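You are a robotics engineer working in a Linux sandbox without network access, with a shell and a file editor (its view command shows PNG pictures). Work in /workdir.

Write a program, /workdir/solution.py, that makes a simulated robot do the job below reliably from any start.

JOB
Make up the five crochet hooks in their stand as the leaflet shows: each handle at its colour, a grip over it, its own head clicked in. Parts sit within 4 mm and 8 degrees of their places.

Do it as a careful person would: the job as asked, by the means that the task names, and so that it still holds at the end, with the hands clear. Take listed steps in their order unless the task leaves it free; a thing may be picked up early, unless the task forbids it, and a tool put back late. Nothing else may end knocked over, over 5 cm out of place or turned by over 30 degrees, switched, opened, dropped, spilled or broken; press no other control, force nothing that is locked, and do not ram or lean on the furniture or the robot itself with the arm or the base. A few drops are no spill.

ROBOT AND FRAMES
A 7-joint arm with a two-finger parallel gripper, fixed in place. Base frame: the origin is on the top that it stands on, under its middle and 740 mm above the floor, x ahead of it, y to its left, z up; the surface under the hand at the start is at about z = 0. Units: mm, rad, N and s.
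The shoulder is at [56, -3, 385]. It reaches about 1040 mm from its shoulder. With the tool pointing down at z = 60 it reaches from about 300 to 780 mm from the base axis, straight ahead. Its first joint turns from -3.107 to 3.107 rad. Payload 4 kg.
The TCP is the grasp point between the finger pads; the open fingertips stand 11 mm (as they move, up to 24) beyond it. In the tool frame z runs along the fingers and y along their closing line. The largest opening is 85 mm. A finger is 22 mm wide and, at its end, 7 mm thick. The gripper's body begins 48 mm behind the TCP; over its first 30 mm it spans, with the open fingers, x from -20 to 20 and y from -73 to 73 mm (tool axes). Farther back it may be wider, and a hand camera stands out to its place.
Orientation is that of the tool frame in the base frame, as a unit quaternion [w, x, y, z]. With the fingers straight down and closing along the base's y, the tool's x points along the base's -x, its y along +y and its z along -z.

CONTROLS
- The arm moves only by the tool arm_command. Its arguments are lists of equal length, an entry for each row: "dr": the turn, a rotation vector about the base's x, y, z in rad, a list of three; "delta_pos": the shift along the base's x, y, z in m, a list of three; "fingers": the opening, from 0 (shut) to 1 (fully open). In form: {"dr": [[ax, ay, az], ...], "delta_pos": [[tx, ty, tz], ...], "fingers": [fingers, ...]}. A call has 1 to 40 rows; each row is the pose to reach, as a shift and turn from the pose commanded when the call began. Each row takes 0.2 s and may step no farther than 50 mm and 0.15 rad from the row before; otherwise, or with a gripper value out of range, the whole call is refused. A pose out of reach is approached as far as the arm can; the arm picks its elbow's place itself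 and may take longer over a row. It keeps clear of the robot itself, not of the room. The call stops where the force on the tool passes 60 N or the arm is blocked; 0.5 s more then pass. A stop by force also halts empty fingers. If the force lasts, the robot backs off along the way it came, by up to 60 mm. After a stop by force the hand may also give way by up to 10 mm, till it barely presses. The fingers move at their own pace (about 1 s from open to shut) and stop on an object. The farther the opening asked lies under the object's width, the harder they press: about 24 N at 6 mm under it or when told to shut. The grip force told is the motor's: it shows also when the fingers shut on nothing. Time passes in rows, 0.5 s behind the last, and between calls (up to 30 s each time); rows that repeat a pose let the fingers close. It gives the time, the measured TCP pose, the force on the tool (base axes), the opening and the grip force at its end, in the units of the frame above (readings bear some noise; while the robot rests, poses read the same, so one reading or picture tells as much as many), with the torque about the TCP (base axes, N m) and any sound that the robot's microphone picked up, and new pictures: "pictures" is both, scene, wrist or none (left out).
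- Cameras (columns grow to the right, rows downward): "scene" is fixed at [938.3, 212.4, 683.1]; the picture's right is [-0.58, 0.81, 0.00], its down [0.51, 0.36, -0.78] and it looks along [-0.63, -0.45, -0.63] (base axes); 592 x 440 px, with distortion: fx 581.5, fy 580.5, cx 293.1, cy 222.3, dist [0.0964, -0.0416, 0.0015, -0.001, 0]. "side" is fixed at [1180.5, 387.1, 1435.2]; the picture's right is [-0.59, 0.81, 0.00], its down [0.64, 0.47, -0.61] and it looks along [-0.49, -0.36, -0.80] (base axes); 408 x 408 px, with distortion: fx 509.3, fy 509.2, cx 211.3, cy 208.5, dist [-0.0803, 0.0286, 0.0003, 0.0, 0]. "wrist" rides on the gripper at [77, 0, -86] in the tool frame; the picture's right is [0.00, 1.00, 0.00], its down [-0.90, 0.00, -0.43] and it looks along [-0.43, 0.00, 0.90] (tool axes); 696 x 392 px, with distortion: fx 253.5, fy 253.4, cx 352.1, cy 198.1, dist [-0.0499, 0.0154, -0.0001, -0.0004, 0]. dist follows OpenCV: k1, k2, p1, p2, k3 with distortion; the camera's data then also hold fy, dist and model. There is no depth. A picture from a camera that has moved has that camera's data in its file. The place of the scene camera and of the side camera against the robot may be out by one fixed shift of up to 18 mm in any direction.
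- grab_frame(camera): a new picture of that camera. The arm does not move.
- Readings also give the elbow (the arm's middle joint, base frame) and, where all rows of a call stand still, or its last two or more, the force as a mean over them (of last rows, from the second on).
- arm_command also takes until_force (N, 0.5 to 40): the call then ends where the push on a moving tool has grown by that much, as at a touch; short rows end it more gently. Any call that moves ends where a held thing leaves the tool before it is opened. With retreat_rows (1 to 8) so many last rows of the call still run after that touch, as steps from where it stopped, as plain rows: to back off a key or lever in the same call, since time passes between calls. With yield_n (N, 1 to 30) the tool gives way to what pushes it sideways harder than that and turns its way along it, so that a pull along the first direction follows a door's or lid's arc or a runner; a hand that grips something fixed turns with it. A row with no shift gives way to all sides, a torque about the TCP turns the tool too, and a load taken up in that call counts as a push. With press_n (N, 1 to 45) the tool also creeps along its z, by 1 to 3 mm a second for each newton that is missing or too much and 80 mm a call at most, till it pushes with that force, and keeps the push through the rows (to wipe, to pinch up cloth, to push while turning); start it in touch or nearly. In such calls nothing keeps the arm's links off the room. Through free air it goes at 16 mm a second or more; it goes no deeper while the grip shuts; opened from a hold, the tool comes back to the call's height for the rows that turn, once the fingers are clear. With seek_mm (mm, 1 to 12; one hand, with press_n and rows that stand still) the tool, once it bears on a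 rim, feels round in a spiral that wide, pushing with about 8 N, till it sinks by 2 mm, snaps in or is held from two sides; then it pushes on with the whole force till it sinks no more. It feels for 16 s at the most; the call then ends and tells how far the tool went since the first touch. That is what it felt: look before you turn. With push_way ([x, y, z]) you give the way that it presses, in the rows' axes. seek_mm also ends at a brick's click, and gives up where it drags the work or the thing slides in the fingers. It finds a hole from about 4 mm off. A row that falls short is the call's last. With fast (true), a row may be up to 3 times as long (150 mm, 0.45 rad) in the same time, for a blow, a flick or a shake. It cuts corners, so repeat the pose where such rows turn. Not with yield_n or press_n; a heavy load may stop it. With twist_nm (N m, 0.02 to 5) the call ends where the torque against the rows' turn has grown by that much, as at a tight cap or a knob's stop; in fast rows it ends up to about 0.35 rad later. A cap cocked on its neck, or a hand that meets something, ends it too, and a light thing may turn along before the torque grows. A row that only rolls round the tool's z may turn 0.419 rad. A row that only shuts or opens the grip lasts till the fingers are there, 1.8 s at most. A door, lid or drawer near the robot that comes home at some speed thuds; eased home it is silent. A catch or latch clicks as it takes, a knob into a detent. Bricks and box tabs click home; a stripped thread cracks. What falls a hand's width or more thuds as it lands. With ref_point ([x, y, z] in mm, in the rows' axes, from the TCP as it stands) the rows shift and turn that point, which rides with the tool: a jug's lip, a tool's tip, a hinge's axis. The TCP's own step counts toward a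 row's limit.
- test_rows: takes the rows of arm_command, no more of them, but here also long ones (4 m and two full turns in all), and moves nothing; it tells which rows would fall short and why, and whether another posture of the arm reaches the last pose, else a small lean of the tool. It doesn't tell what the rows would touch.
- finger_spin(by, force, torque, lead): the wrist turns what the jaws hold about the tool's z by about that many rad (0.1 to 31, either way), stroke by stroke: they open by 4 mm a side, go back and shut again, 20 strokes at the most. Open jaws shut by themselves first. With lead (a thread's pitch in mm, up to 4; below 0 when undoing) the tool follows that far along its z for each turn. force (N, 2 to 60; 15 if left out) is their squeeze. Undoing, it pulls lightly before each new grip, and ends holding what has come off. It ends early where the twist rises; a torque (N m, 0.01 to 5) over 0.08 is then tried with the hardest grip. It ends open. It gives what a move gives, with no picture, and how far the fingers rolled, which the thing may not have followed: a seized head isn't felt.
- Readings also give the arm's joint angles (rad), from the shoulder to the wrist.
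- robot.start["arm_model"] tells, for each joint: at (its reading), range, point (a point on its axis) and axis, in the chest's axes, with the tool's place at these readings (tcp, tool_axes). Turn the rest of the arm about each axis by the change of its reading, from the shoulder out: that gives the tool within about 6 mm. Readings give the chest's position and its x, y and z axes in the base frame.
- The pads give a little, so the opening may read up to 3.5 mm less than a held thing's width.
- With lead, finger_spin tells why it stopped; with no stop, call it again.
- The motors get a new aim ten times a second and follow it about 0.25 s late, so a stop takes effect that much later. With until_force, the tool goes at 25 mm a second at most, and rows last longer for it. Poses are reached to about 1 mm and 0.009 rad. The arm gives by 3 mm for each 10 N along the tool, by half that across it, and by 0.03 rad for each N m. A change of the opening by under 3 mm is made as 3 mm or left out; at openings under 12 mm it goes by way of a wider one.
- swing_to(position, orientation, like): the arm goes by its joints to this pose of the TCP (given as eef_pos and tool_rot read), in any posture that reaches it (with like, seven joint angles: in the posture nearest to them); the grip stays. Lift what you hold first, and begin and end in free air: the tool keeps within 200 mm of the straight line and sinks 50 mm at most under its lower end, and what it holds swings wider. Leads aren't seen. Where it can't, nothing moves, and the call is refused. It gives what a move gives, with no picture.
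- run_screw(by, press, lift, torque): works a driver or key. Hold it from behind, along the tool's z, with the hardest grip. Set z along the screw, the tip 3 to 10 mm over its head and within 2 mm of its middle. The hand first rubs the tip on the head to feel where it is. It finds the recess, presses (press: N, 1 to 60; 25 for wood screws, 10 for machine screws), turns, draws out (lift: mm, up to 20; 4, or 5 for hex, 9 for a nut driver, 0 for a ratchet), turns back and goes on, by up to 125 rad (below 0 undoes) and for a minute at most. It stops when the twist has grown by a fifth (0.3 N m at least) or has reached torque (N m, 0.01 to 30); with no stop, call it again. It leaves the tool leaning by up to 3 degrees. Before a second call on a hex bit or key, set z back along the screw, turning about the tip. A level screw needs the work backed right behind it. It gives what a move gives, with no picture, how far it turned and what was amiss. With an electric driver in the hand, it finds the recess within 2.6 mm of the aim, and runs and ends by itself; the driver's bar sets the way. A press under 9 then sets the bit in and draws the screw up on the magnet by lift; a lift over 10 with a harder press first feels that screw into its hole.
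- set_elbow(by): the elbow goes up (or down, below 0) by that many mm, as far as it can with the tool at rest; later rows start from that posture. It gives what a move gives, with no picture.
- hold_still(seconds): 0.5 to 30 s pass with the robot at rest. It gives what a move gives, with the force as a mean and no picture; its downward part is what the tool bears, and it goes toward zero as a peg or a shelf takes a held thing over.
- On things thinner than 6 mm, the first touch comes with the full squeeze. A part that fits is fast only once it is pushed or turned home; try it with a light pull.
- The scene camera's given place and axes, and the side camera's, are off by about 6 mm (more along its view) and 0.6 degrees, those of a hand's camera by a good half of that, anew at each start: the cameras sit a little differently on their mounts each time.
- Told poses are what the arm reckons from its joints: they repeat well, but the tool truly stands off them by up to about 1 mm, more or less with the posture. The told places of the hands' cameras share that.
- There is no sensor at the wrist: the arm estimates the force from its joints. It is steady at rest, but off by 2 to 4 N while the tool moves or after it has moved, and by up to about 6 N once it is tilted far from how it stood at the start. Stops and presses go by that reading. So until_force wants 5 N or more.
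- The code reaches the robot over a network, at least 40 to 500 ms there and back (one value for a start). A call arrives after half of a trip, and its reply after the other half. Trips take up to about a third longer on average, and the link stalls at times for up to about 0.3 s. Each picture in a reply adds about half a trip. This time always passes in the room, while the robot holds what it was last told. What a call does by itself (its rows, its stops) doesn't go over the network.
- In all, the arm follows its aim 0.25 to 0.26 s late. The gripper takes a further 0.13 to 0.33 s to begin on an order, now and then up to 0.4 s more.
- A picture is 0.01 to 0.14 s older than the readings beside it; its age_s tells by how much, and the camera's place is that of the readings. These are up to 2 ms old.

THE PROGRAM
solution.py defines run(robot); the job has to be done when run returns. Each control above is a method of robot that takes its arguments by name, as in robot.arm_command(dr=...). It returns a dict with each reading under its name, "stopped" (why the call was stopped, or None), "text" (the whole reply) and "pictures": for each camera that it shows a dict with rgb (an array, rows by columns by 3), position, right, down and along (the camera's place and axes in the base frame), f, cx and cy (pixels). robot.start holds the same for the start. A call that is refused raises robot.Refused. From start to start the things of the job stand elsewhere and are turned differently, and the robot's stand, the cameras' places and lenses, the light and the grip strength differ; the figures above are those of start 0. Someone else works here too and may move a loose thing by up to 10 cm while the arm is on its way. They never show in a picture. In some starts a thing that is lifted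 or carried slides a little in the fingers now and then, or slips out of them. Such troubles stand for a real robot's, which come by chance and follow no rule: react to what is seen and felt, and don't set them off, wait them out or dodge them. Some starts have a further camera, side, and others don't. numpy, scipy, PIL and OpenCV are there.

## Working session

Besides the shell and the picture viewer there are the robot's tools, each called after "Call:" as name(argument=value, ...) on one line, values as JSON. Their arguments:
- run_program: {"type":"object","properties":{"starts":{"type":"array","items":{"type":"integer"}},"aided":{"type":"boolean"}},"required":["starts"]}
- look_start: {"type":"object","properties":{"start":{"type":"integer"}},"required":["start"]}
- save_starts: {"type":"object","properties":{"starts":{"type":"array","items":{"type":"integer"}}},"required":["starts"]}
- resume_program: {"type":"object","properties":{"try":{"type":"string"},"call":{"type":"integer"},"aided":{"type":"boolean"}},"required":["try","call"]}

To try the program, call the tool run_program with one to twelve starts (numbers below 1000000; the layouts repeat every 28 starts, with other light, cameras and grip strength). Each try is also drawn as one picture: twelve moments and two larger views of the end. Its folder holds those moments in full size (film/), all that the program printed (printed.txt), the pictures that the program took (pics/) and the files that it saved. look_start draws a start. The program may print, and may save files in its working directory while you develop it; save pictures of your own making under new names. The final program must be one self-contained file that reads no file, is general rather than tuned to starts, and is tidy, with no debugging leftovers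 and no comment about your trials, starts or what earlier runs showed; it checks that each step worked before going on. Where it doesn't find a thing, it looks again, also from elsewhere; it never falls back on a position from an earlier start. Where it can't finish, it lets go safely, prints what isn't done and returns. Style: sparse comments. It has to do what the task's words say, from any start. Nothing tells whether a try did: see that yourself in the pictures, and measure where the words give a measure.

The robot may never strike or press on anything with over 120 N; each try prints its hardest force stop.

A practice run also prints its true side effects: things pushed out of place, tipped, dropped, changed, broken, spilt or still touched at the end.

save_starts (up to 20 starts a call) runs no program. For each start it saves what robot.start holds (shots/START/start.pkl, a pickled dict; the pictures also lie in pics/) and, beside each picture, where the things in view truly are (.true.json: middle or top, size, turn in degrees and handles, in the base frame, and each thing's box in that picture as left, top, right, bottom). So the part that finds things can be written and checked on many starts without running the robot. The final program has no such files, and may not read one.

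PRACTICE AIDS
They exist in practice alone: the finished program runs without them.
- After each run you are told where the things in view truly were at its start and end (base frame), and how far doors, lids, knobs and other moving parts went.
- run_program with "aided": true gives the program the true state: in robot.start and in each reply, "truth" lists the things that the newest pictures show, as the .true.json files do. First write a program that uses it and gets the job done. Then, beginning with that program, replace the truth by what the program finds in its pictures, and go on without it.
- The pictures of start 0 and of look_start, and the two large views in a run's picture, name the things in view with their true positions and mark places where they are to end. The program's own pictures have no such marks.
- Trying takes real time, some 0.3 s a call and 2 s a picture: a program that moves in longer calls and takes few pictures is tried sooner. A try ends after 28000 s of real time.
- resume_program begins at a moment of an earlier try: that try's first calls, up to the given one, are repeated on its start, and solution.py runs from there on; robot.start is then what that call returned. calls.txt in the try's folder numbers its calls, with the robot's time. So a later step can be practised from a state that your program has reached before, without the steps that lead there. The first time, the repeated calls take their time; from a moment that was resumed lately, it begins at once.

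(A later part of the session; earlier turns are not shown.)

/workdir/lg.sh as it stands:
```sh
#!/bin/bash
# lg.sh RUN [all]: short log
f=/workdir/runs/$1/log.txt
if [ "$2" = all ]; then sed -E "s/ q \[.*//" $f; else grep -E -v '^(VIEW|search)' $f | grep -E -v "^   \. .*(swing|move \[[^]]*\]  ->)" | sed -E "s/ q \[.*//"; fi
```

```bash
cd /workdir && ls && ./lg.sh 012_start0 | head -120
```

```text
_all.py
cal.pkl
cam.py
ds.py
exp1.py
kin.py
lg.sh
lib0.py
mk.py
mont.py
pics
runs
shots
solution.py
src
start0
t1.py
t2.py
t3.py
t4.py
t5.py
t6.py
t7.py
t8.py
t9.py
tr.py
v
leaflet [ 404.78 -405.64    3.22] [ 410.78 -403.64    3.23] 2.1428587
calibrated [ 0.67 -0.33 -2.13] [0.3  0.03 0.15] 0.9458519289270457 [ 386.92 -308.67   -3.09] [ 410.78 -403.64    3.23]
missing []
GRASP the blue handle [ 630.19 -162.78   56.9 ] cost 0.05 tilt -0
close_in the blue handle score 0.92 share 0.91 [-0.01 -0.08 -0.  ] [0.12 0.1 ]
   . 70.2 move [ 630.2 -162.8  128.5] {'until_force': 12} -> [629.9, -162.7, 128.1]  F [-0.6, 0.8, 0.5] gap 26.8 
close_in the blue handle score 0.95 share 0.85 [-0.16 -0.23 -0.01] [-0.2  -0.14]
   . 72.8 move [ 630.  -163.1   88.5] {'until_force': 12} -> [630.1, -163.2, 88.7]  F [-0.8, 0.6, -0.6] gap 26.8 
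closed 10.8 24.0
stand score 0.69 share 0.97 [-0.22  0.22 -0.01]
   . 86.2 move [ 373.1 -302.9  140.5] {'until_force': 12} -> [373.0, -303.1, 140.5]  F [0.9, 0.7, 0.1] gap 10.8 
held steady 0.49 [-0.02 -0.14 -0.09] slid 0.66 [-0.12 -0.04  3.04] tilt -5.2 SLIP
stand score 0.60 share 0.99 [ 0.37 -0.34  0.  ]
   . 89.5 move [ 385.7 -308.2  118.4] {'until_force': 10} -> [385.7, -307.6, 118.3]  F [0.2, 0.0, -0.6] gap 10.8 
   . 91.3 move [ 385.7 -308.2  107.4] {'until_force': 12} -> [385.9, -308.0, 116.3] stopped in row 6: the force on the tool changed by as much as was aske F [-0.1, 0.8, 0.9] gap 10.8 
ENTER handle lag 8.9
MISS handle 2
stand score 0.81 share 0.96 [-0.29  0.29  0.07]
   . 103.0 move [ 371.9 -315.1  137.4] {'until_force': 12} -> [372.0, -315.2, 137.6]  F [0.0, 0.7, 0.3] gap 10.8 
held steady 0.69 [-0.   -0.12  0.05] slid 0.79 [-0.33 -0.17 -0.84] tilt -0.6 SLIP
stand score 0.81 share 1.00 [-0.05 -0.1  -0.03]
   . 106.2 move [ 384.9 -309.3  119.2] {'until_force': 10} -> [385.0, -309.4, 119.0]  F [0.4, 1.2, -0.5] gap 10.8 
   . 108.1 move [ 384.9 -309.3  108.2] {'until_force': 12} -> [384.8, -310.2, 115.9] stopped in row 6: the force on the tool changed by as much as was aske F [-0.5, 0.6, 0.6] gap 10.8 
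ENTER handle lag 7.7
MISS handle 2
stand score 0.84 share 0.97 [ 0.2  -0.04  0.03]
   . 115.7 move [ 373.3 -318.9  138.2] {'until_force': 12} -> [373.3, -317.8, 137.9]  F [-0.4, 0.7, 0.0] gap 10.8 
held steady 0.80 [-0.02 -0.19 -0.01] slid 0.80 [ 0.15 -0.19 -0.28] tilt 0.1 
stand score 0.83 share 1.00 [ 0.12 -0.12 -0.03]
   . 118.9 move [ 384.5 -310.7  119.2] {'until_force': 10} -> [384.9, -309.7, 119.2]  F [-0.7, 1.3, 0.5] gap 10.8 
   . 120.8 move [ 384.5 -310.7  108.2] {'until_force': 12} -> [385.1, -310.2, 115.9] stopped in row 6: the force on the tool changed by as much as was aske F [-0.3, 2.2, 0.7] gap 10.8 
ENTER handle lag 7.7
MISS handle 2
stand score 0.87 share 0.96 [-0.2   0.06  0.05]
   . 128.4 move [ 375.  -320.7  138.2] {'until_force': 12} -> [374.4, -320.1, 138.5]  F [0.5, 0.3, 0.4] gap 10.8 
held steady 0.77 [-0.   -0.21  0.01] slid 0.77 [ 0.   -0.21 -0.  ] tilt -0.0 
stand score 0.85 share 1.00 [-0.11  0.05 -0.06]
   . 132.0 move [ 386.3 -309.1  119.2] {'until_force': 10} -> [385.8, -308.4, 118.9]  F [0.5, 1.3, 0.3] gap 10.8 
   . 133.9 move [ 386.3 -309.1  108.2] {'until_force': 12} -> [386.4, -309.2, 116.2] stopped in row 6: the force on the tool changed by as much as was aske F [0.1, 1.1, 0.7] gap 10.8 
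ENTER handle lag 8.0
MISS handle 2
stand score 0.86 share 0.98 [-0.06  0.15  0.04]
   . 141.5 move [ 374.7 -320.6  138.2] {'until_force': 12} -> [374.5, -319.9, 137.9]  F [-0.2, 1.4, 0.0] gap 10.8 
held steady 0.75 [ 0.   -0.2   0.02] slid 0.76 [-0.47 -0.21  0.73] tilt -0.3 
stand score 0.85 share 1.00 [ 0.27 -0.2  -0.03]
   . 145.3 move [ 386.5 -311.   119.2] {'until_force': 10} -> [386.5, -310.4, 118.4]  F [-0.5, 2.1, -0.1] gap 10.8 
   . 147.2 move [ 386.5 -311.   108.2] {'until_force': 12} -> [386.2, -311.2, 115.9] stopped in row 6: the force on the tool changed by as much as was aske F [0.5, 1.7, 0.9] gap 10.8 
ENTER handle lag 7.7
MISS handle 2
stand score 0.87 share 0.96 [-0.19  0.15  0.03]
   . 154.9 move [ 374.9 -320.7  138.2] {'until_force': 12} -> [374.6, -320.1, 137.9]  F [0.0, 1.3, 1.0] gap 10.8 
held steady 0.72 [ 0.01 -0.19  0.07] slid 0.74 [-0.58 -0.19  0.95] tilt -0.3 
stand score 0.85 share 1.00 [-0.03 -0.11 -0.04]
   . 158.6 move [ 384.4 -309.1  119.2] {'until_force': 10} -> [384.0, -308.7, 119.0]  F [-0.3, 1.6, 0.9] gap 10.8 
   . 160.7 move [ 384.4 -309.1  108.2] {'until_force': 12} -> [384.5, -309.6, 116.3] stopped in row 7: the force on the tool changed by as much as was aske F [-0.8, 1.0, 1.2] gap 10.8 
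ENTER handle lag 8.1
MISS handle 2
TROUBLE the blue handle does not go into its place
   . 175.9 move [ 630.  -163.1   88.5] {'until_force': 8} -> [630.0, -162.9, 88.5]  F [-0.3, 1.7, 1.7] gap 10.8 
missing []
GRASP the green handle [ 530.54 -174.27   56.9 ] cost 0.06 tilt -0
close_in the green handle score 0.95 share 0.95 [ 0.19 -0.12  0.  ] [0.1  0.06]
   . 233.8 move [ 530.8 -174.4  128.5] {'until_force': 12} -> [530.9, -174.1, 128.4]  F [-0.8, 1.4, 0.7] gap 26.8 
close_in the green handle score 0.96 share 0.84 [-0.02 -0.19  0.  ] [-0.19 -0.05]
   . 236.5 move [ 530.7 -174.6   88.5] {'until_force': 12} -> [530.6, -174.4, 88.0]  F [-0.4, 1.1, 0.3] gap 26.8 
closed 10.8 24.0
stand score 0.37 share 0.97 [ 0.13  0.32 -0.11]
   . 249.1 move [ 476.9 -297.5  140.5] {'until_force': 12} -> [477.4, -297.6, 140.9]  F [0.3, -0.7, 1.0] gap 10.8 
held steady 0.37 [0.04 0.03 0.07] slid 0.53 [ 0.06 -0.15  1.9 ] tilt -5.3 SLIP
stand score 0.30 share 0.97 [-0.15 -0.14  0.02]
   . 252.9 move [ 489.4 -302.7  119.5] {'until_force': 10} -> [489.1, -303.1, 119.3]  F [0.9, 1.1, -0.5] gap 10.8 
   . 255.0 move [ 489.4 -302.7  108.5] {'until_force': 12} -> [489.9, -303.1, 116.0] stopped in row 7: the force on the tool changed by as much as was aske F [-0.4, 1.9, 0.5] gap 10.8 
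ENTER handle lag 7.5
MISS handle 0
stand score 0.39 share 0.97 [-0.05 -0.05  0.04]
   . 262.8 move [ 476.5 -295.   138.5] {'until_force': 12} -> [476.0, -295.2, 137.8]  F [-0.5, 0.6, 0.2] gap 10.8 
held steady 0.56 [ 0.09 -0.14  0.06] slid 0.53 [ 0.28 -0.13 -0.41] tilt -0.4 
stand score 0.28 share 0.97 [ 0.2  -0.04  0.01]
   . 266.2 move [ 489.6 -302.5  119.5] {'until_force': 10} -> [489.4, -302.4, 119.2]  F [-0.1, 1.1, 0.4] gap 10.8 
   . 268.4 move [ 489.6 -302.5  108.5] {'until_force': 12} -> [490.3, -303.3, 116.0] stopped in row 7: the force on the tool changed by as much as was aske F [-0.3, 2.0, 0.6] gap 10.8 
ENTER handle lag 7.5
MISS handle 0
stand score 0.37 share 0.94 [ 0.03  0.28 -0.04]
   . 276.2 move [ 476.6 -295.   138.5] {'until_force': 12} -> [476.6, -295.1, 138.1]  F [0.0, 1.4, -0.1] gap 10.8 
held steady 0.26 [ 0.05 -0.08  0.02] slid 0.48 [ 0.1  -0.15 -0.31] tilt -1.3 SLIP
stand score 0.27 share 0.97 [-0.09 -0.27 -0.01]
   . 279.6 move [ 488.2 -301.8  119.8] {'until_force': 10} -> [488.5, -301.7, 119.5]  F [-0.3, 0.7, -0.2] gap 10.8 
   . 281.7 move [ 488.2 -301.8  108.8] {'until_force': 12} -> [488.3, -301.8, 115.6] stopped in row 7: the force on the tool changed by as much as was aske F [-0.6, 1.3, 0.3] gap 10.8 
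ENTER handle lag 6.8
MISS handle 0
stand score 0.36 share 0.98 [ 0.07  0.01 -0.01]
   . 289.5 move [ 476.3 -294.9  138.8] {'until_force': 12} -> [476.5, -294.6, 139.0]  F [-0.6, 0.9, -1.0] gap 10.8 
held steady 0.46 [ 0.04 -0.08 -0.01] slid 0.45 [-0.07 -0.09  0.18] tilt -0.4 
stand score 0.28 share 0.97 [-0.03 -0.22  0.05]
   . 293.1 move [ 490.5 -303.2  119.8] {'until_force': 10} -> [490.8, -303.6, 119.5]  F [0.2, 0.8, -0.5] gap 10.8 
   . 295.2 move [ 490.5 -303.2  108.8] {'until_force': 12} -> [491.4, -304.1, 115.8] stopped in row 7: the force on the tool changed by as much as was aske F [0.1, 1.0, -0.3] gap 10.8 
ENTER handle lag 7.0
MISS handle 0
stand score 0.34 share 0.96 [ 0.01  0.47 -0.06]
   . 303.0 move [ 476.4 -295.1  138.8] {'until_force': 12} -> [476.4, -294.9, 138.8]  F [0.7, 2.5, -0.3] gap 10.8 
held steady 0.36 [-0.08 -0.05 -0.17] slid 0.47 [ 0.08 -0.1  -0.15] tilt -1.2 SLIP
stand score 0.28 share 0.96 [-0.05 -0.35  0.03]
   . 306.2 move [ 488.4 -303.5  119.9] {'until_force': 10} -> [488.1, -303.1, 119.7]  F [-0.1, 1.5, 0.3] gap 10.8 
   . 308.4 move [ 488.4 -303.5  108.9] {'until_force': 12} -> [488.8, -303.3, 115.5] stopped in row 7: the force on the tool changed by as much as was aske F [0.1, 1.7, 0.9] gap 10.8 
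ENTER handle lag 6.6
MISS handle 0
stand score 0.29 share 0.93 [ 0.07  0.24 -0.01]
   . 316.1 move [ 476.1 -294.9  138.9] {'until_force': 12} -> [475.8, -295.0, 138.4]  F [-0.6, 0.9, -0.6] gap 10.8 
held steady 0.48 [ 0.02 -0.02  0.  ] slid 0.46 [ 0.14 -0.03 -0.2 ] tilt -0.1 
stand score 0.27 share 0.95 [ 0.18 -0.36  0.02]
   . 319.9 move [ 490.  -301.3  119.9] {'until_force': 10} -> [490.2, -301.6, 119.4]  F [-0.1, 0.4, 0.1] gap 10.8 
   . 322.0 move [ 490.  -301.3  108.9] {'until_force': 12} -> [490.6, -302.4, 115.6] stopped in row 7: the force on the tool changed by as much as was aske F [-1.5, 1.4, 0.6] gap 10.8 
ENTER handle lag 6.7
MISS handle 0
TROUBLE the green handle does not go into its place
   . 333.2 move [ 530.7 -174.6   88.5] {'until_force': 8} -> [530.8, -174.5, 88.6]  F [0.6, 1.0, 0.7] gap 10.8 
missing []
GRASP the green handle [ 528.78 -173.33   56.9 ] cost 0.09 tilt -0
close_in the green handle score 0.96 share 1.00 [-0.12 -0.35  0.  ] [-0.15  0.1 ]
   . 389.9 move [ 528.6 -173.7  128.5] {'until_force': 12} -> [528.4, -173.7, 128.5]  F [-0.5, 1.6, -0.1] gap 26.8 
```

```bash
cd /workdir && wc -l src/*.py && cat src/d_job.py
```

```text
  261 src/a_base.py
  360 src/b_see.py
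  145 src/c_move.py
  561 src/d_job.py
   31 src/dev.py
 1358 total


# ---------------------------------------------------------------- the job

RACK_TOP, LOOKOUT, PAD = 22.0, 310.0, 6.0
# Per kind: the foot's height in its rack and in the finished hook, how deep it goes in, where on it the pads
# take it, its width there, and the opening that holds it. A grip that is squeezed flat won't go over a handle.
KINDS = dict(handle=dict(racked=6, fitted=12, depth=22, grasp=64, width=11, hold=0),
             grip=dict(racked=0, fitted=58.3, depth=39.7, grasp=22, width=21.6, hold=18.8),
             head=dict(racked=10, fitted=86, depth=12, grasp=19.5, width=15.6, hold=0))


class Job:
    def __init__(self, robot):
        self.arm, self.fix = Arm(robot), np.zeros(6)
        self.stand = self.leaflet = self.view = None
        self.held = self.taken_at = None
        self.racks, self.loose, self.fitted, self.failed_grasps = {}, [], set(), []

    # ---- what is where

    def in_hook(self, kind, k):
        foot = at(carry(self.stand, HOLES)[k], KINDS[kind]["fitted"])
        return Part(kind, "black" if kind == "grip" else COLOURS[k], foot, sunk=STAND[2] - foot[2] + 1)

    def parts(self, but=None):
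        return [p for p in self.loose if p is not but] + [self.in_hook(*key) for key in self.fitted if key != but]

    def room(self, near=None, but=None):
        posts = [post for part in self.parts(but) for post in part.posts()
                 if near is None or np.hypot(post[0] - near[0], post[1] - near[1]) < 170]
        stand = [] if self.stand is None else [(*self.stand, *STAND)]
        return Room(posts, list(self.racks.values()) + stand, self.leaflet)

    def balls(self, gap):
        balls = hand_balls(gap)
        return balls if self.held is None else np.r_[balls, self.held.balls()]

    def hidden(self, view, parts, point=None):
        """The pixels in which the hand, what it holds or parts may hide what is at a point, or the stand."""
        if point is not None:
            far = np.linalg.norm(at(point - view.place, 0))
            parts = [p for p in parts if np.linalg.norm(at(p.middle - view.place, 0)) < far + 5]
        if self.held is not None:
            parts = parts + [self.held.moved(*view.tool())]
        return np.maximum(view.hand_mask(), view.masked([solid for p in parts for solid in p.solids()], 2))

    # ---- looking round

    def look(self, p=None, frame=None):
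        down = p is not None and p[2] < self.arm.p[2] - 5
        if self.arm.move(p, frame, picture=True, **(dict(until_force=12) if down else {})):
            raise Trouble("the hand was stopped on its way")
        self.view = View(self.arm.reply["pictures"]["wrist"], self.fix, self.arm.gap)
        keepview(self)  # DEV
        return self.view

    def look_from(self, xy, z, heading):
        """A picture from the handiest pose near the one asked for."""
        shoulder = self.arm.model.shoulder
        out = at(xy, 0) - at(shoulder, 0)
        aim = at(shoulder + unit(out) * np.clip(np.linalg.norm(out), 300, 680), z)
        inward, swerve = grid(span(120, 20), span(0.6, 0.15)).T
        places, frames = aim - inward[:, None] * unit(out), tool_frame(heading + swerve, 0 * swerve)
        room, balls = self.room(), self.balls(self.arm.opening)
        cost = self.arm.strain(places, frames, [0]) + abs(inward) / 40 + 3 * abs(swerve)
        cost[room.clearance(balls, places, frames) < 12] = np.inf
        for k in np.argsort(cost)[:3]:
            if np.isfinite(cost[k]):
                try:
                    self.arm.travel(places[k], frames[k], room, balls)
                    return [self.look()]
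                except Trouble as trouble:
                    log("look_from", trouble)  # DEV
        return []

    def stand_axes(self):
        """Along the stand away from the robot, across it away from the leaflet, and the latter's heading."""
        along = about(2, self.stand[2])[:, 0]
        along = along * np.sign(along @ (at(self.stand, 0) - self.arm.model.shoulder))
        across = np.cross(UP, along)
        if self.leaflet is not None and across @ about(2, self.leaflet[2])[:, 1] > 0:
            across = -across
        return along, across, np.arctan2(across[1], across[0])

    def spot_stand(self, views):
        found = [find_stand(view, view.hand_mask()) for view in views]
        pose, score = max(found, key=lambda f: f[1], default=(None, 0))
        if score > 0.33:
            self.stand = pose
        return score > 0.33

    def begin(self):
        """Finds the stand and the leaflet, learns how the hand's camera sits, and finds the parts."""
        arm = self.arm
        first = [View(picture, gap=arm.gap if name == "wrist" else None) for name, picture in arm.reply["pictures"].items()]
        arm.opening = 0
        arm.move(at(arm.p, max(arm.p[2], LOOKOUT)))
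        ahead = arm.model.bearing(arm.p)
        for bearing in ahead + np.array([0, 0.8, -0.8, 1.6, -1.6, 2.4, -2.4, np.pi]):
            if self.spot_stand(first):
                break
            first += self.look_from(arm.model.shoulder + 520 * about(2, bearing)[:, 0], LOOKOUT + 60, bearing)
        if self.stand is None:
            raise Trouble("the stand is nowhere to be seen")
        leaflet, score = find_leaflet(first, leaflet_guesses(self.stand))
        self.leaflet = leaflet if score > 0.3 else None
        views = self.tour()
        if not self.spot_stand(views):
            raise Trouble("the stand is nowhere to be seen")
        self.fix, self.stand, _ = calibrate(views, self.stand)
        self.spot_leaflet(views)
        heading = self.stand_axes()[2]
        for z, swerve in ((190, np.pi), (190, np.pi / 2), (190, 0), (140, 0)):
            views += self.look_from(self.stand, z, heading + swerve)
        self.fix, self.stand, share = calibrate(views, self.stand)
        log("calibrated", self.fix[:3], np.degrees(self.fix[3:]), share, self.stand, self.leaflet)  # DEV
        self.take_stock(views)

    def look_round(self, near=None):
        """Finds everything anew, with a nearer look at one place."""
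        self.arm.opening = self.arm.opening if self.held else 0
        views = self.tour()
        if self.spot_stand(views):
            self.stand = fit_stand(views, self.stand, [self.hidden(v, self.parts()) for v in views])[0]
        if near is not None:
            views += self.look_at(near)
        self.check_hooks(views)
        self.take_stock(views)

    def look_at(self, xy):
        heading = self.stand_axes()[2]
        return [view for swerve in (np.pi, 0) for view in self.look_from(xy, 230, heading + swerve) or
                self.look_from(xy, LOOKOUT, heading + swerve)]

    def tour(self):
        along, across, heading = self.stand_axes()
        stops = ((0, 0, 0), (170, 110, 0), (-170, 110, np.pi), (0, 0, np.pi))
        return [view for u, v, swerve in stops
                for view in self.look_from(at(self.stand, 0) + u * along + v * across, LOOKOUT, heading + swerve)]

    def spot_leaflet(self, views):
        guesses = leaflet_guesses(self.stand)
        if self.leaflet is not None:
            views = views + self.look_from(carry(self.leaflet, [(0, -20, 0)])[0], LOOKOUT, self.leaflet[2] + np.pi / 2)
            guesses = self.leaflet + grid(span(30, 10), span(30, 10), span(0.08, 0.04))
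        leaflet, score = find_leaflet(views, guesses)
        log("leaflet", self.leaflet, leaflet, score)  # DEV
        if score > 0.4:
            self.leaflet = leaflet

    def search(self, kind, colour, views, count, lying):
        """The best places for a part that is not yet known, over all the top round the stand."""
        part = Part(kind, colour, (0, 0, KINDS[kind]["racked"]), sunk=-1 if lying or kind != "handle" else 16)
        xy = grid(span(600, 4), span(600, 4))
        places = np.c_[xy + self.stand[:2], np.full(len(xy), part.profile[:, 1].max() if lying else part.middle[2])]
        places = places[np.hypot(*xy.T) < 600]
        axes = about(2, np.arange(0, np.pi if kind == "grip" else 2 * np.pi, np.pi / 12))[..., 0] if lying else UP[None]
        solids = [s for other in self.parts() for s in other.solids()]
        solids.append(carry(self.stand, grid([-1, 1], [-1, 1], [0, 1]) * STAND))
        if self.leaflet is not None:
            u, s = grid(span(LEAFLET[0] / 2, 30), np.arange(0, LEAFLET[1] + 1, 30)).T
            solids.append(carry(self.leaflet, np.c_[u, s * np.sin(LEAN), s * np.cos(LEAN)]))
        masks = [np.maximum(view.hand_mask(), view.masked(solids, 0)) for view in views]
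        room = self.room()
        if kind != "grip" and not lying:
            room.boxes = room.boxes[:1] + room.boxes[-1:]
        found = []
        for guess in candidates(part, places, axes, views, masks, count + 4):
            spread = (1, 4, 4, 0.15, 0.03) if lying else (4, 4, 0.01, 0.01, 0.01)
            guess, share = fit_part(guess, views, masks, spread, np.mean(part.shown), (3, 2, 2))
            if room.clearance(np.zeros((1, 4)), guess.middle, np.eye(3)) > 3:
                found.append((share * likeness(guess, guess.foot[None], guess.axis[None], views, masks)[0], guess))
        log("search", kind, colour, lying, [(round(s, 2), p.middle.round().tolist()) for s, p in found if s > 0.15])  # DEV
        return sorted(found, key=lambda f: -f[0])[:count]

    def wanted(self):
        """The parts that are neither fitted nor found, as (kind, colour, how many)."""
        known = [(part.kind, part.colour) for part in self.parts()]
        needs = [(kind, colour, 1) for kind in ("handle", "head") for colour in COLOURS] + [("grip", "black", 5)]
        return [(kind, colour, n - known.count((kind, colour))) for kind, colour, n in needs
                if n > known.count((kind, colour))]

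    def take_stock(self, views):
        """Finds the loose parts; while some are missing, looks from farther round the stand."""
        along, across, heading = self.stand_axes()
        farther = [(-300, -60), (300, -60), (-150, 280), (250, 280), (-450, 120), (450, 120), (0, -120)]
        self.loose = []
        while True:
            self.find_loose(views)
            if not self.wanted() or not farther:
                return
            u, v = farther.pop(0)
            place = at(self.stand, 0) + u * along + v * across
            views = views + self.look_from(place, LOOKOUT, heading + np.pi * (v < 0))

    def find_loose(self, views):
        for lying in (False, True):
            for kind, colour, count in self.wanted():
                self.loose += [part for score, part in self.search(kind, colour, views, count, lying) if score > 0.42]
                xy = np.array([p.foot[:2] for p in self.loose if p.kind == kind and p.axis[2] > 0.9])
                if kind != "grip" and len(xy) == 5:
                    way = np.linalg.svd(xy - xy.mean(0))[2][0]
                    self.racks[kind] = (*xy.mean(0), np.arctan2(way[1], way[0]), 125, 26, RACK_TOP)
        log("missing", self.wanted())  # DEV

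    def check_hooks(self, views):
        """Forgets the fitted parts that the pictures don't show in their places."""
        for key in sorted(self.fitted):
            part = self.in_hook(*key)
            if key[0] == "handle" and ("grip", key[1]) in self.fitted:
                continue
            others = [p for p in self.parts() if np.linalg.norm(p.foot[:2] - part.foot[:2]) > 5]
            masks = [self.hidden(view, others, part.middle) for view in views]
            shifts = grid(span(3, 1), span(3, 1), [0])
            score = likeness(part, part.foot + shifts, np.tile(UP, (len(shifts), 1)), views, masks).max()
            log("check", key, "%.2f" % score)  # DEV
            if score < 0.3:
                self.fitted.remove(key)

    # ---- taking a part

    def cost(self, places, frames, balls, room, rises):
        cost = self.arm.strain(places, frames, rises)
        open_ = np.flatnonzero(np.isfinite(cost))
        if len(open_):
            free = room.clearance(balls, places[open_], frames[open_])
            cost[open_] += np.where(free > 2, 4 * ramp(free, 7, 2) + ramp(free, 25, 5) ** 2, np.inf)
        return cost

    def grasp_point(self, part, frames):
        """Where the TCP goes to take a part, for an array of tool frames."""
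        facts = KINDS[part.kind]
        point = part.point(facts["grasp"])
        floor = RACK_TOP if part.kind == "head" and part.axis[2] > 0.9 else 0
        lowest = point[2] + PAD * frames[..., 2, 2] - 11 * abs(frames[..., 2, 0])
        rise = np.maximum(floor + 1.5 - lowest, 0)[..., None]
        return point + rise * UP - (tip_reach(facts["width"]) - PAD) * frames[..., 2]

    def placings(self, held, k):
        """The tool frames that hold a part upright over its hook, and what each costs."""
        frames = about(2, np.arange(0, 2 * np.pi, np.pi / 24)) @ held.frame.T
        foot = self.in_hook(held.kind, k).foot
        room = self.room(foot)
        room.posts = [post for post in room.posts if np.hypot(*(post[:2] - foot[:2])) > 5]
        balls = hand_balls(KINDS[held.kind]["width"] + 10)
        return frames, self.cost(foot - frames @ held.foot, frames, balls, room, (0, 45, 90))

    def grasps(self, part, k):
        """The ways to take a part and fit it to hook k, cheapest first, as (cost, tool frame)."""
        tilts = np.radians(np.arange(-66, 67, 6))
        if part.axis[2] > 0.9:
            headings = np.arange(0, 2 * np.pi, np.pi / 24)
        else:
            headings = np.arctan2(part.axis[1], part.axis[0]) + np.array([0, np.pi])
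        frames = tool_frame(*grid(headings, tilts).T)
        places = self.grasp_point(part, frames)
        balls, room = hand_balls(KINDS[part.kind]["width"] + 16), self.room(part.middle, part)
        cost = self.cost(places, frames, balls, room, (0, 60, 120)) + 2 * np.arccos(-frames[:, 2, 2].round(9))
        for middle, frame in self.failed_grasps:
            if np.linalg.norm(middle - part.middle) < 8:
                cost += 1.5 * ramp(np.sum(frames * frame, (1, 2)), 2, 3)
        onward = {}
        for n in np.flatnonzero(cost < cost.min() + 5):
            axis = frames[n].T @ part.axis
            key = round(np.arctan2(axis[0], axis[2]), 1)
            if key not in onward:
                held = self.in_hand(part, places[n], frames[n])
                onward[key] = self.placings(held, k)[1].min() + 0.5 * np.arccos(-held.axis[2].round(9))
            cost[n] += onward[key] - 100
        return [(cost[n] + 100, frames[n]) for n in np.argsort(cost)[:40:4] if cost[n] < -50]

    @staticmethod
    def in_hand(part, p, frame):
        """A part as the closed fingers will hold it, in the tool frame."""
        axis = unit(frame.T @ part.axis * (1, 0, 1))
        height = KINDS[part.kind]["grasp"]
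        return Part(part.kind, part.colour, frame.T @ (part.point(height) - p) * (1, 0, 1) - height * axis,
                    upright(axis, np.array([0, 1.0, 0])))

    def close_in(self, part, view, others, radius):
        """A part's place anew from a near picture, or None where it isn't about there."""
        mask = self.hidden(view, others, part.middle)
        shifts = grid(span(radius, 1.5), span(radius, 1.5), [0])
        scores = likeness(part, part.foot + shifts, np.tile(part.axis, (len(shifts), 1)), [view], [mask])
        scores -= 0.004 * np.linalg.norm(shifts, axis=1)
        lean = 0.015 if part.kind == "handle" else 0.003
        spread = (3, 3, 0.2, lean, lean) if part.axis[2] > 0.9 else (0.5, 3, 3, 0.15, 0.02)
        found, share = max((fit_part(part.moved(shift), [view], [mask], spread, np.mean(part.shown), (6, 4, 3, 2, 2))
                            for shift in (np.zeros(3), shifts[scores.argmax()])), key=lambda f: f[1])
        log("close_in", part, "score %.2f share %.2f" % (scores.max(), share), found.middle - part.middle, np.degrees(found.axis[:2]))  # DEV
        show(self, view, found, mask)  # DEV
        return found if scores.max() > 0.25 and share > 0.3 else None

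    def choose(self, kind):
        """The part of a kind that is easiest to take next, its hook, and the ways to take it."""
        open_ = [k for k in range(5) if (kind, k) not in self.fitted
                 and all((under, k) in self.fitted for under in itertools.takewhile(kind.__ne__, KINDS))]
        options = []
        for part in self.loose:
            hooks = [k for k in open_ if part.kind == kind and part.colour in ("black", COLOURS[k])]
            if hooks:
                k = min(hooks, key=lambda k: np.linalg.norm(self.in_hook(kind, k).foot - part.foot))
                options.append((part, k, self.grasps(part, k)))
        return min((o for o in options if o[2]), key=lambda o: o[2][0][0], default=None)

    def pick(self, part, ways):
        arm, facts = self.arm, KINDS[part.kind]
        for cost, frame in ways:
            try:
                arm.travel(self.grasp_point(part, frame) + 120 * UP, frame, self.room(), self.balls(arm.opening))
            except Trouble as trouble:
                log("no way", trouble)  # DEV
                continue
            log("GRASP", part, part.middle, "cost %.2f tilt %.0f" % (cost, np.degrees(np.arcsin(frame[2, 0]))))  # DEV
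            if arm.can_reach(self.grasp_point(part, frame)):
                break
        else:
            raise Trouble(f"{part} is out of reach")
        self.failed_grasps.append((part.middle, frame))
        arm.opening = facts["width"] + 16
        others, found = self.parts(part), part
        for rise, radius in ((120, 18), (40, 6)):
            found = self.close_in(found, self.look(self.grasp_point(found, frame) + rise * UP), others, radius)
            if found is None:
                raise Trouble(f"{part} is no longer where it was")
        p = self.grasp_point(found, frame)
        if arm.move(p, rest=1, until_force=12):
            raise Trouble(f"the hand met something on its way to {part}")
        arm.fingers(facts["hold"])
        arm.move(rest=2)
        log("closed", arm.gap, arm.reply["gripper_force"])  # DEV
        self.loose.remove(part)
        self.held, self.taken_at = self.in_hand(found, p, frame), (p, frame)
        self.check_grasp()
        arm.move(p + 25 * UP, step=8)
        arm.move(p + 120 * UP)
        self.check_grasp()

    def holding(self):
        facts = KINDS[self.held.kind]
        if self.held.kind == "grip":
            return self.arm.reply["gripper_force"] > 1.2 and self.arm.gap > facts["hold"] - 0.2
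        return self.arm.gap > 0.55 * facts["width"]

    def check_grasp(self):
        if not self.holding():
            part, self.held = self.held, None
            raise Trouble(f"{part} is not in the hand")

    # ---- fitting a part

    def see_held(self, view):
        """Checks whether the part has slid or turned in the fingers, and follows it if so."""
        self.check_grasp()
        tcp, frame = view.tool()
        held, pivot = self.held, KINDS[self.held.kind]["grasp"]
        squash = np.diag([1, min((view.gap + 1) / 21.6, 1) if held.kind == "grip" else 1, 1])
        part = Part(held.kind, held.colour, held.foot, held.frame @ squash).moved(tcp, frame)
        mask = view.masked([solid @ frame.T + tcp for solid in hand_solids(view.gap)[2:]], 1)
        steady, before = fit_part(part, [view], [mask], (0.2, 0.2, 0.3, 0.002, 0.003), pivot, (2, 2))
        slid, after = max((fit_part(part.nudged((0, 0, down, 0, tilt), pivot), [view], [mask], (0.7, 0.2, 3, 0.002, 0.05), pivot)
                           for down in (0, -3, -6, -10, -15, 4) for tilt in (0, -0.12, 0.12)), key=lambda f: f[1])
        a, b = (part.frame.T @ (q.point(pivot) - part.point(pivot)) for q in (steady, slid))  # DEV
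        log("held", "steady %.2f" % before, a, "slid %.2f" % after, b, "tilt %.1f" % np.degrees(part.frame[:, 0] @ slid.axis), "SLIP" * int(after > before + 0.1))  # DEV
        show(self, view, slid if after > before + 0.1 else steady, mask)  # DEV
        if after > before + 0.1:
            self.held = self.in_hand(slid, tcp, frame)

    def see_stand(self, view):
        """The stand's pose anew; tells how far it has moved."""
        hidden = self.hidden(view, self.parts())
        pose, score = find_stand(view, view.hand_mask(), [self.stand])
        pose, share = fit_stand([view], pose, [hidden])
        log("stand", "score %.2f share %.2f" % (score, share), (pose - self.stand) * (1, 1, 57.3))  # DEV
        if score < 0.2 or share < 0.45:
            return np.inf
        moved = np.abs(carry(pose, HOLES) - carry(self.stand, HOLES)).max()
        self.stand = pose
        return moved

    def see_seat(self, view, kind, k):
        """Where the part's foot has to go, from the handle that takes it; or None."""
        seat = self.in_hook(kind, k).foot
        if kind == "handle":
            return seat
        handle = self.in_hook("handle", k)
        others = [p for p in self.parts() if np.linalg.norm(p.foot[:2] - seat[:2]) > 5]
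        if kind == "grip":
            handle = self.close_in(handle, view, others, 4)
        else:
            grip = self.close_in(self.in_hook("grip", k), view, others, 4)
            top = handle.point(86) if grip is None else grip.point(39)
            handle = Part("handle", handle.colour, at(top, handle.foot[2]), sunk=84)
            mask = self.hidden(view, others, top)
            handle, share = fit_part(handle, [view], [mask], (1.5, 1.5, 0.1, 0.001, 0.001), 86)
            log("top share %.2f" % share, handle.point(86) - top)  # DEV
            show(self, view, handle, mask)  # DEV
            handle = handle if share > 0.3 else grip and handle.moved(at(top - handle.foot, 0))
        log("handle top at", handle and handle.point(86) - seat)  # DEV
        return handle and at(handle.point(86), seat[2])

    def viewpoint(self, mouth, frame):
        """A place near the opening from which the held part doesn't hide it."""
        ring, over = circle(0, 9)[:, 0] + mouth, mouth - frame @ self.held.foot
        ahead = unit(np.cross(frame[:, 1], UP))
        room, balls, best = self.room(mouth), self.balls(self.arm.gap), []
        for rise, aside in grid((24, 36, 50), (0, 15, -15, 30, -30, 45, -45)):
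            p = over + rise * UP + aside * ahead
            view = self.view.imagined(p, frame, self.fix, self.arm.gap)
            covered = sample(self.hidden(view, []), view.project(ring), 1.0).mean()
            tight = room.clearance(balls, p, frame) < 6 or np.isinf(self.arm.strain(p[None], frame[None], [0])[0])
            best.append((100 * covered + 0.3 * rise + 0.4 * abs(aside) + 1000 * tight, len(best), p))
        return min(best)[2]

    def line_up(self, k):
        """Brings the held part over its place and measures both; gives the TCP's pose with the part seated."""
        arm, kind = self.arm, self.held.kind
        for _ in range(4):
            frames, costs = self.placings(self.held, k)
            frame = frames[np.argmin(costs + 0.15 * (3 - np.sum(frames * arm.frame, (1, 2))))]
            mouth = self.in_hook(kind, k).point(KINDS[kind]["depth"])
            near = self.viewpoint(mouth, frame)
            high = at(near, max(near[2] + 20, 125 - (frame @ self.held.foot)[2]))
            if np.linalg.norm(arm.p[:2] - near[:2]) > 55 or np.sum(frame * arm.frame) < 2.9:
                arm.travel(high, frame, self.room(), self.balls(arm.gap))
            moved = self.see_stand(self.look(at(high, max(high[2], arm.p[2])), frame))
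            if moved < 4:
                view = self.look(near)
                self.see_held(view)
                moved = self.see_stand(view)
            if moved < 4:
                seat = self.see_seat(view, kind, k)
                if seat is None:
                    raise Trouble(f"the {COLOURS[k]} handle is not in its place")
                frame = upright(UP, frame[:, 1]) @ self.held.frame.T
                return seat - frame @ self.held.foot, frame
            arm.move(at(arm.p, high[2] + 40))
            if np.isinf(moved):
                self.spot_stand(self.look_at(self.stand))
        raise Trouble("the stand can't be made out")

    def push(self, p, force):
        """Goes down to p; tells how far the tool stays above it."""
        self.arm.move(p, step=2, rest=2, until_force=force)
        return self.arm.here[2] - p[2]

    def insert(self, p, frame):
        """One try to put the held part home, with the TCP at p; tells whether it is."""
        arm, kind = self.arm, self.held.kind
        depth = KINDS[kind]["depth"]
        arm.move(at(p, max(arm.p[2], p[2] + depth + 5)), frame)
        if arm.move(p + (depth + 5) * UP, rest=1, until_force=10):
            return False
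        entered = dict(handle=6, grip=6, head=4)[kind]
        lag = self.push(p + (depth - entered) * UP, 12)
        log("ENTER", kind, "lag %.1f" % lag)  # DEV
        if lag > dict(handle=2.5, grip=1.3, head=2)[kind]:
            return False
        if kind != "head":
            lag = self.push(p - 2 * UP, 14) - 2
            log("HOME", kind, "short %.1f" % lag)  # DEV
            return lag < 2.5
        for beyond in (7, 11, 15):
            self.push(p - beyond * UP, 30)
            log("HOME", kind, "short %.1f" % (arm.here[2] - p[2]), arm.reply.get("heard"))  # DEV
            if "snap" in str(arm.reply.get("heard")):
                return True
        return False

    def fit(self, k):
        arm, kind = self.arm, self.held.kind
        for aside in np.array([(0, 0), (0, 0), (1.3, 0), (-1.3, 0), (0, 1.3), (0, -1.3)]):
            p, frame = self.line_up(k)
            p = p + upright(UP, frame[:, 1]) @ at(aside, 0)
            home = self.insert(p, frame)
            arm.move(at(p, arm.here[2] + 0.5), frame)
            self.check_grasp()
            if home:
                break
            log("MISS", kind, k)  # DEV
            arm.move(p + (KINDS[kind]["depth"] + 12) * UP, step=10)
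        else:
            raise Trouble(f"{self.held} does not go into its place")
        self.let_go()
        self.fitted.add((kind, k))
        self.failed_grasps.pop()
        self.check_fitted(kind, k)

    def let_go(self):
        self.arm.fingers(KINDS[self.held.kind]["width"] + 11)
        self.held = None
        self.arm.move(self.arm.p + 20 * UP, step=10)

    def check_fitted(self, kind, k):
        part = self.in_hook(kind, k)
        others = [p for p in self.parts() if np.linalg.norm(p.foot[:2] - part.foot[:2]) > 5]
        found = self.close_in(part, self.look(self.arm.p + 50 * UP), others, 3)
        log("FITTED", kind, k, found and found.middle - part.middle)  # DEV
        if found is None:
            raise Trouble(f"{part} does not show in its place")

    def put_back(self):
        """Sets what the hand holds down where it was taken."""
        arm, (p, frame) = self.arm, self.taken_at
        try:
            arm.travel(p + 120 * UP, frame, self.room(), self.balls(arm.gap))
            arm.move(p, rest=1, until_force=8)
        except Trouble:
            pass
        self.let_go()

    def back_off(self):
        arm = self.arm
        if self.held is not None and not self.holding():
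            self.held = None
        if self.held is None and arm.opening < 20:
            arm.fingers(max(arm.gap + 10, 20))
        arm.move(at(arm.p, max(arm.p[2], min(arm.p[2] + 130, 260))), step=20)
        if self.held is not None:
            self.put_back()

    # ---- all of it

    def missing(self):
        return [(kind, k) for kind in KINDS for k in range(5) if (kind, k) not in self.fitted]

    def work(self):
        self.begin()
        setbacks = 0
        while setbacks < 14:
            if not self.missing():
                self.look_round()
                if not self.missing():
                    return
            kind, near = self.missing()[0][0], None
            try:
                choice = self.choose(kind)
                if choice is None:
                    setbacks += 4
                    raise Trouble(f"no {kind} is to be had")
                part, k, ways = choice
                self.pick(part, ways)
                self.fit(k)
            except Trouble as trouble:
                log("TROUBLE", trouble)  # DEV
                setbacks += 1
                near = self.arm.here
                self.back_off()
                self.look_round(near)


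def run(robot):
    job = Job(robot)
    try:
        job.work()
    except (Trouble, robot.Refused) as trouble:
        print("Stopped:", trouble)
        job.back_off()
    for kind, k in job.missing():
        print(f"Not done: the {kind} of the {COLOURS[k]} hook.")
```

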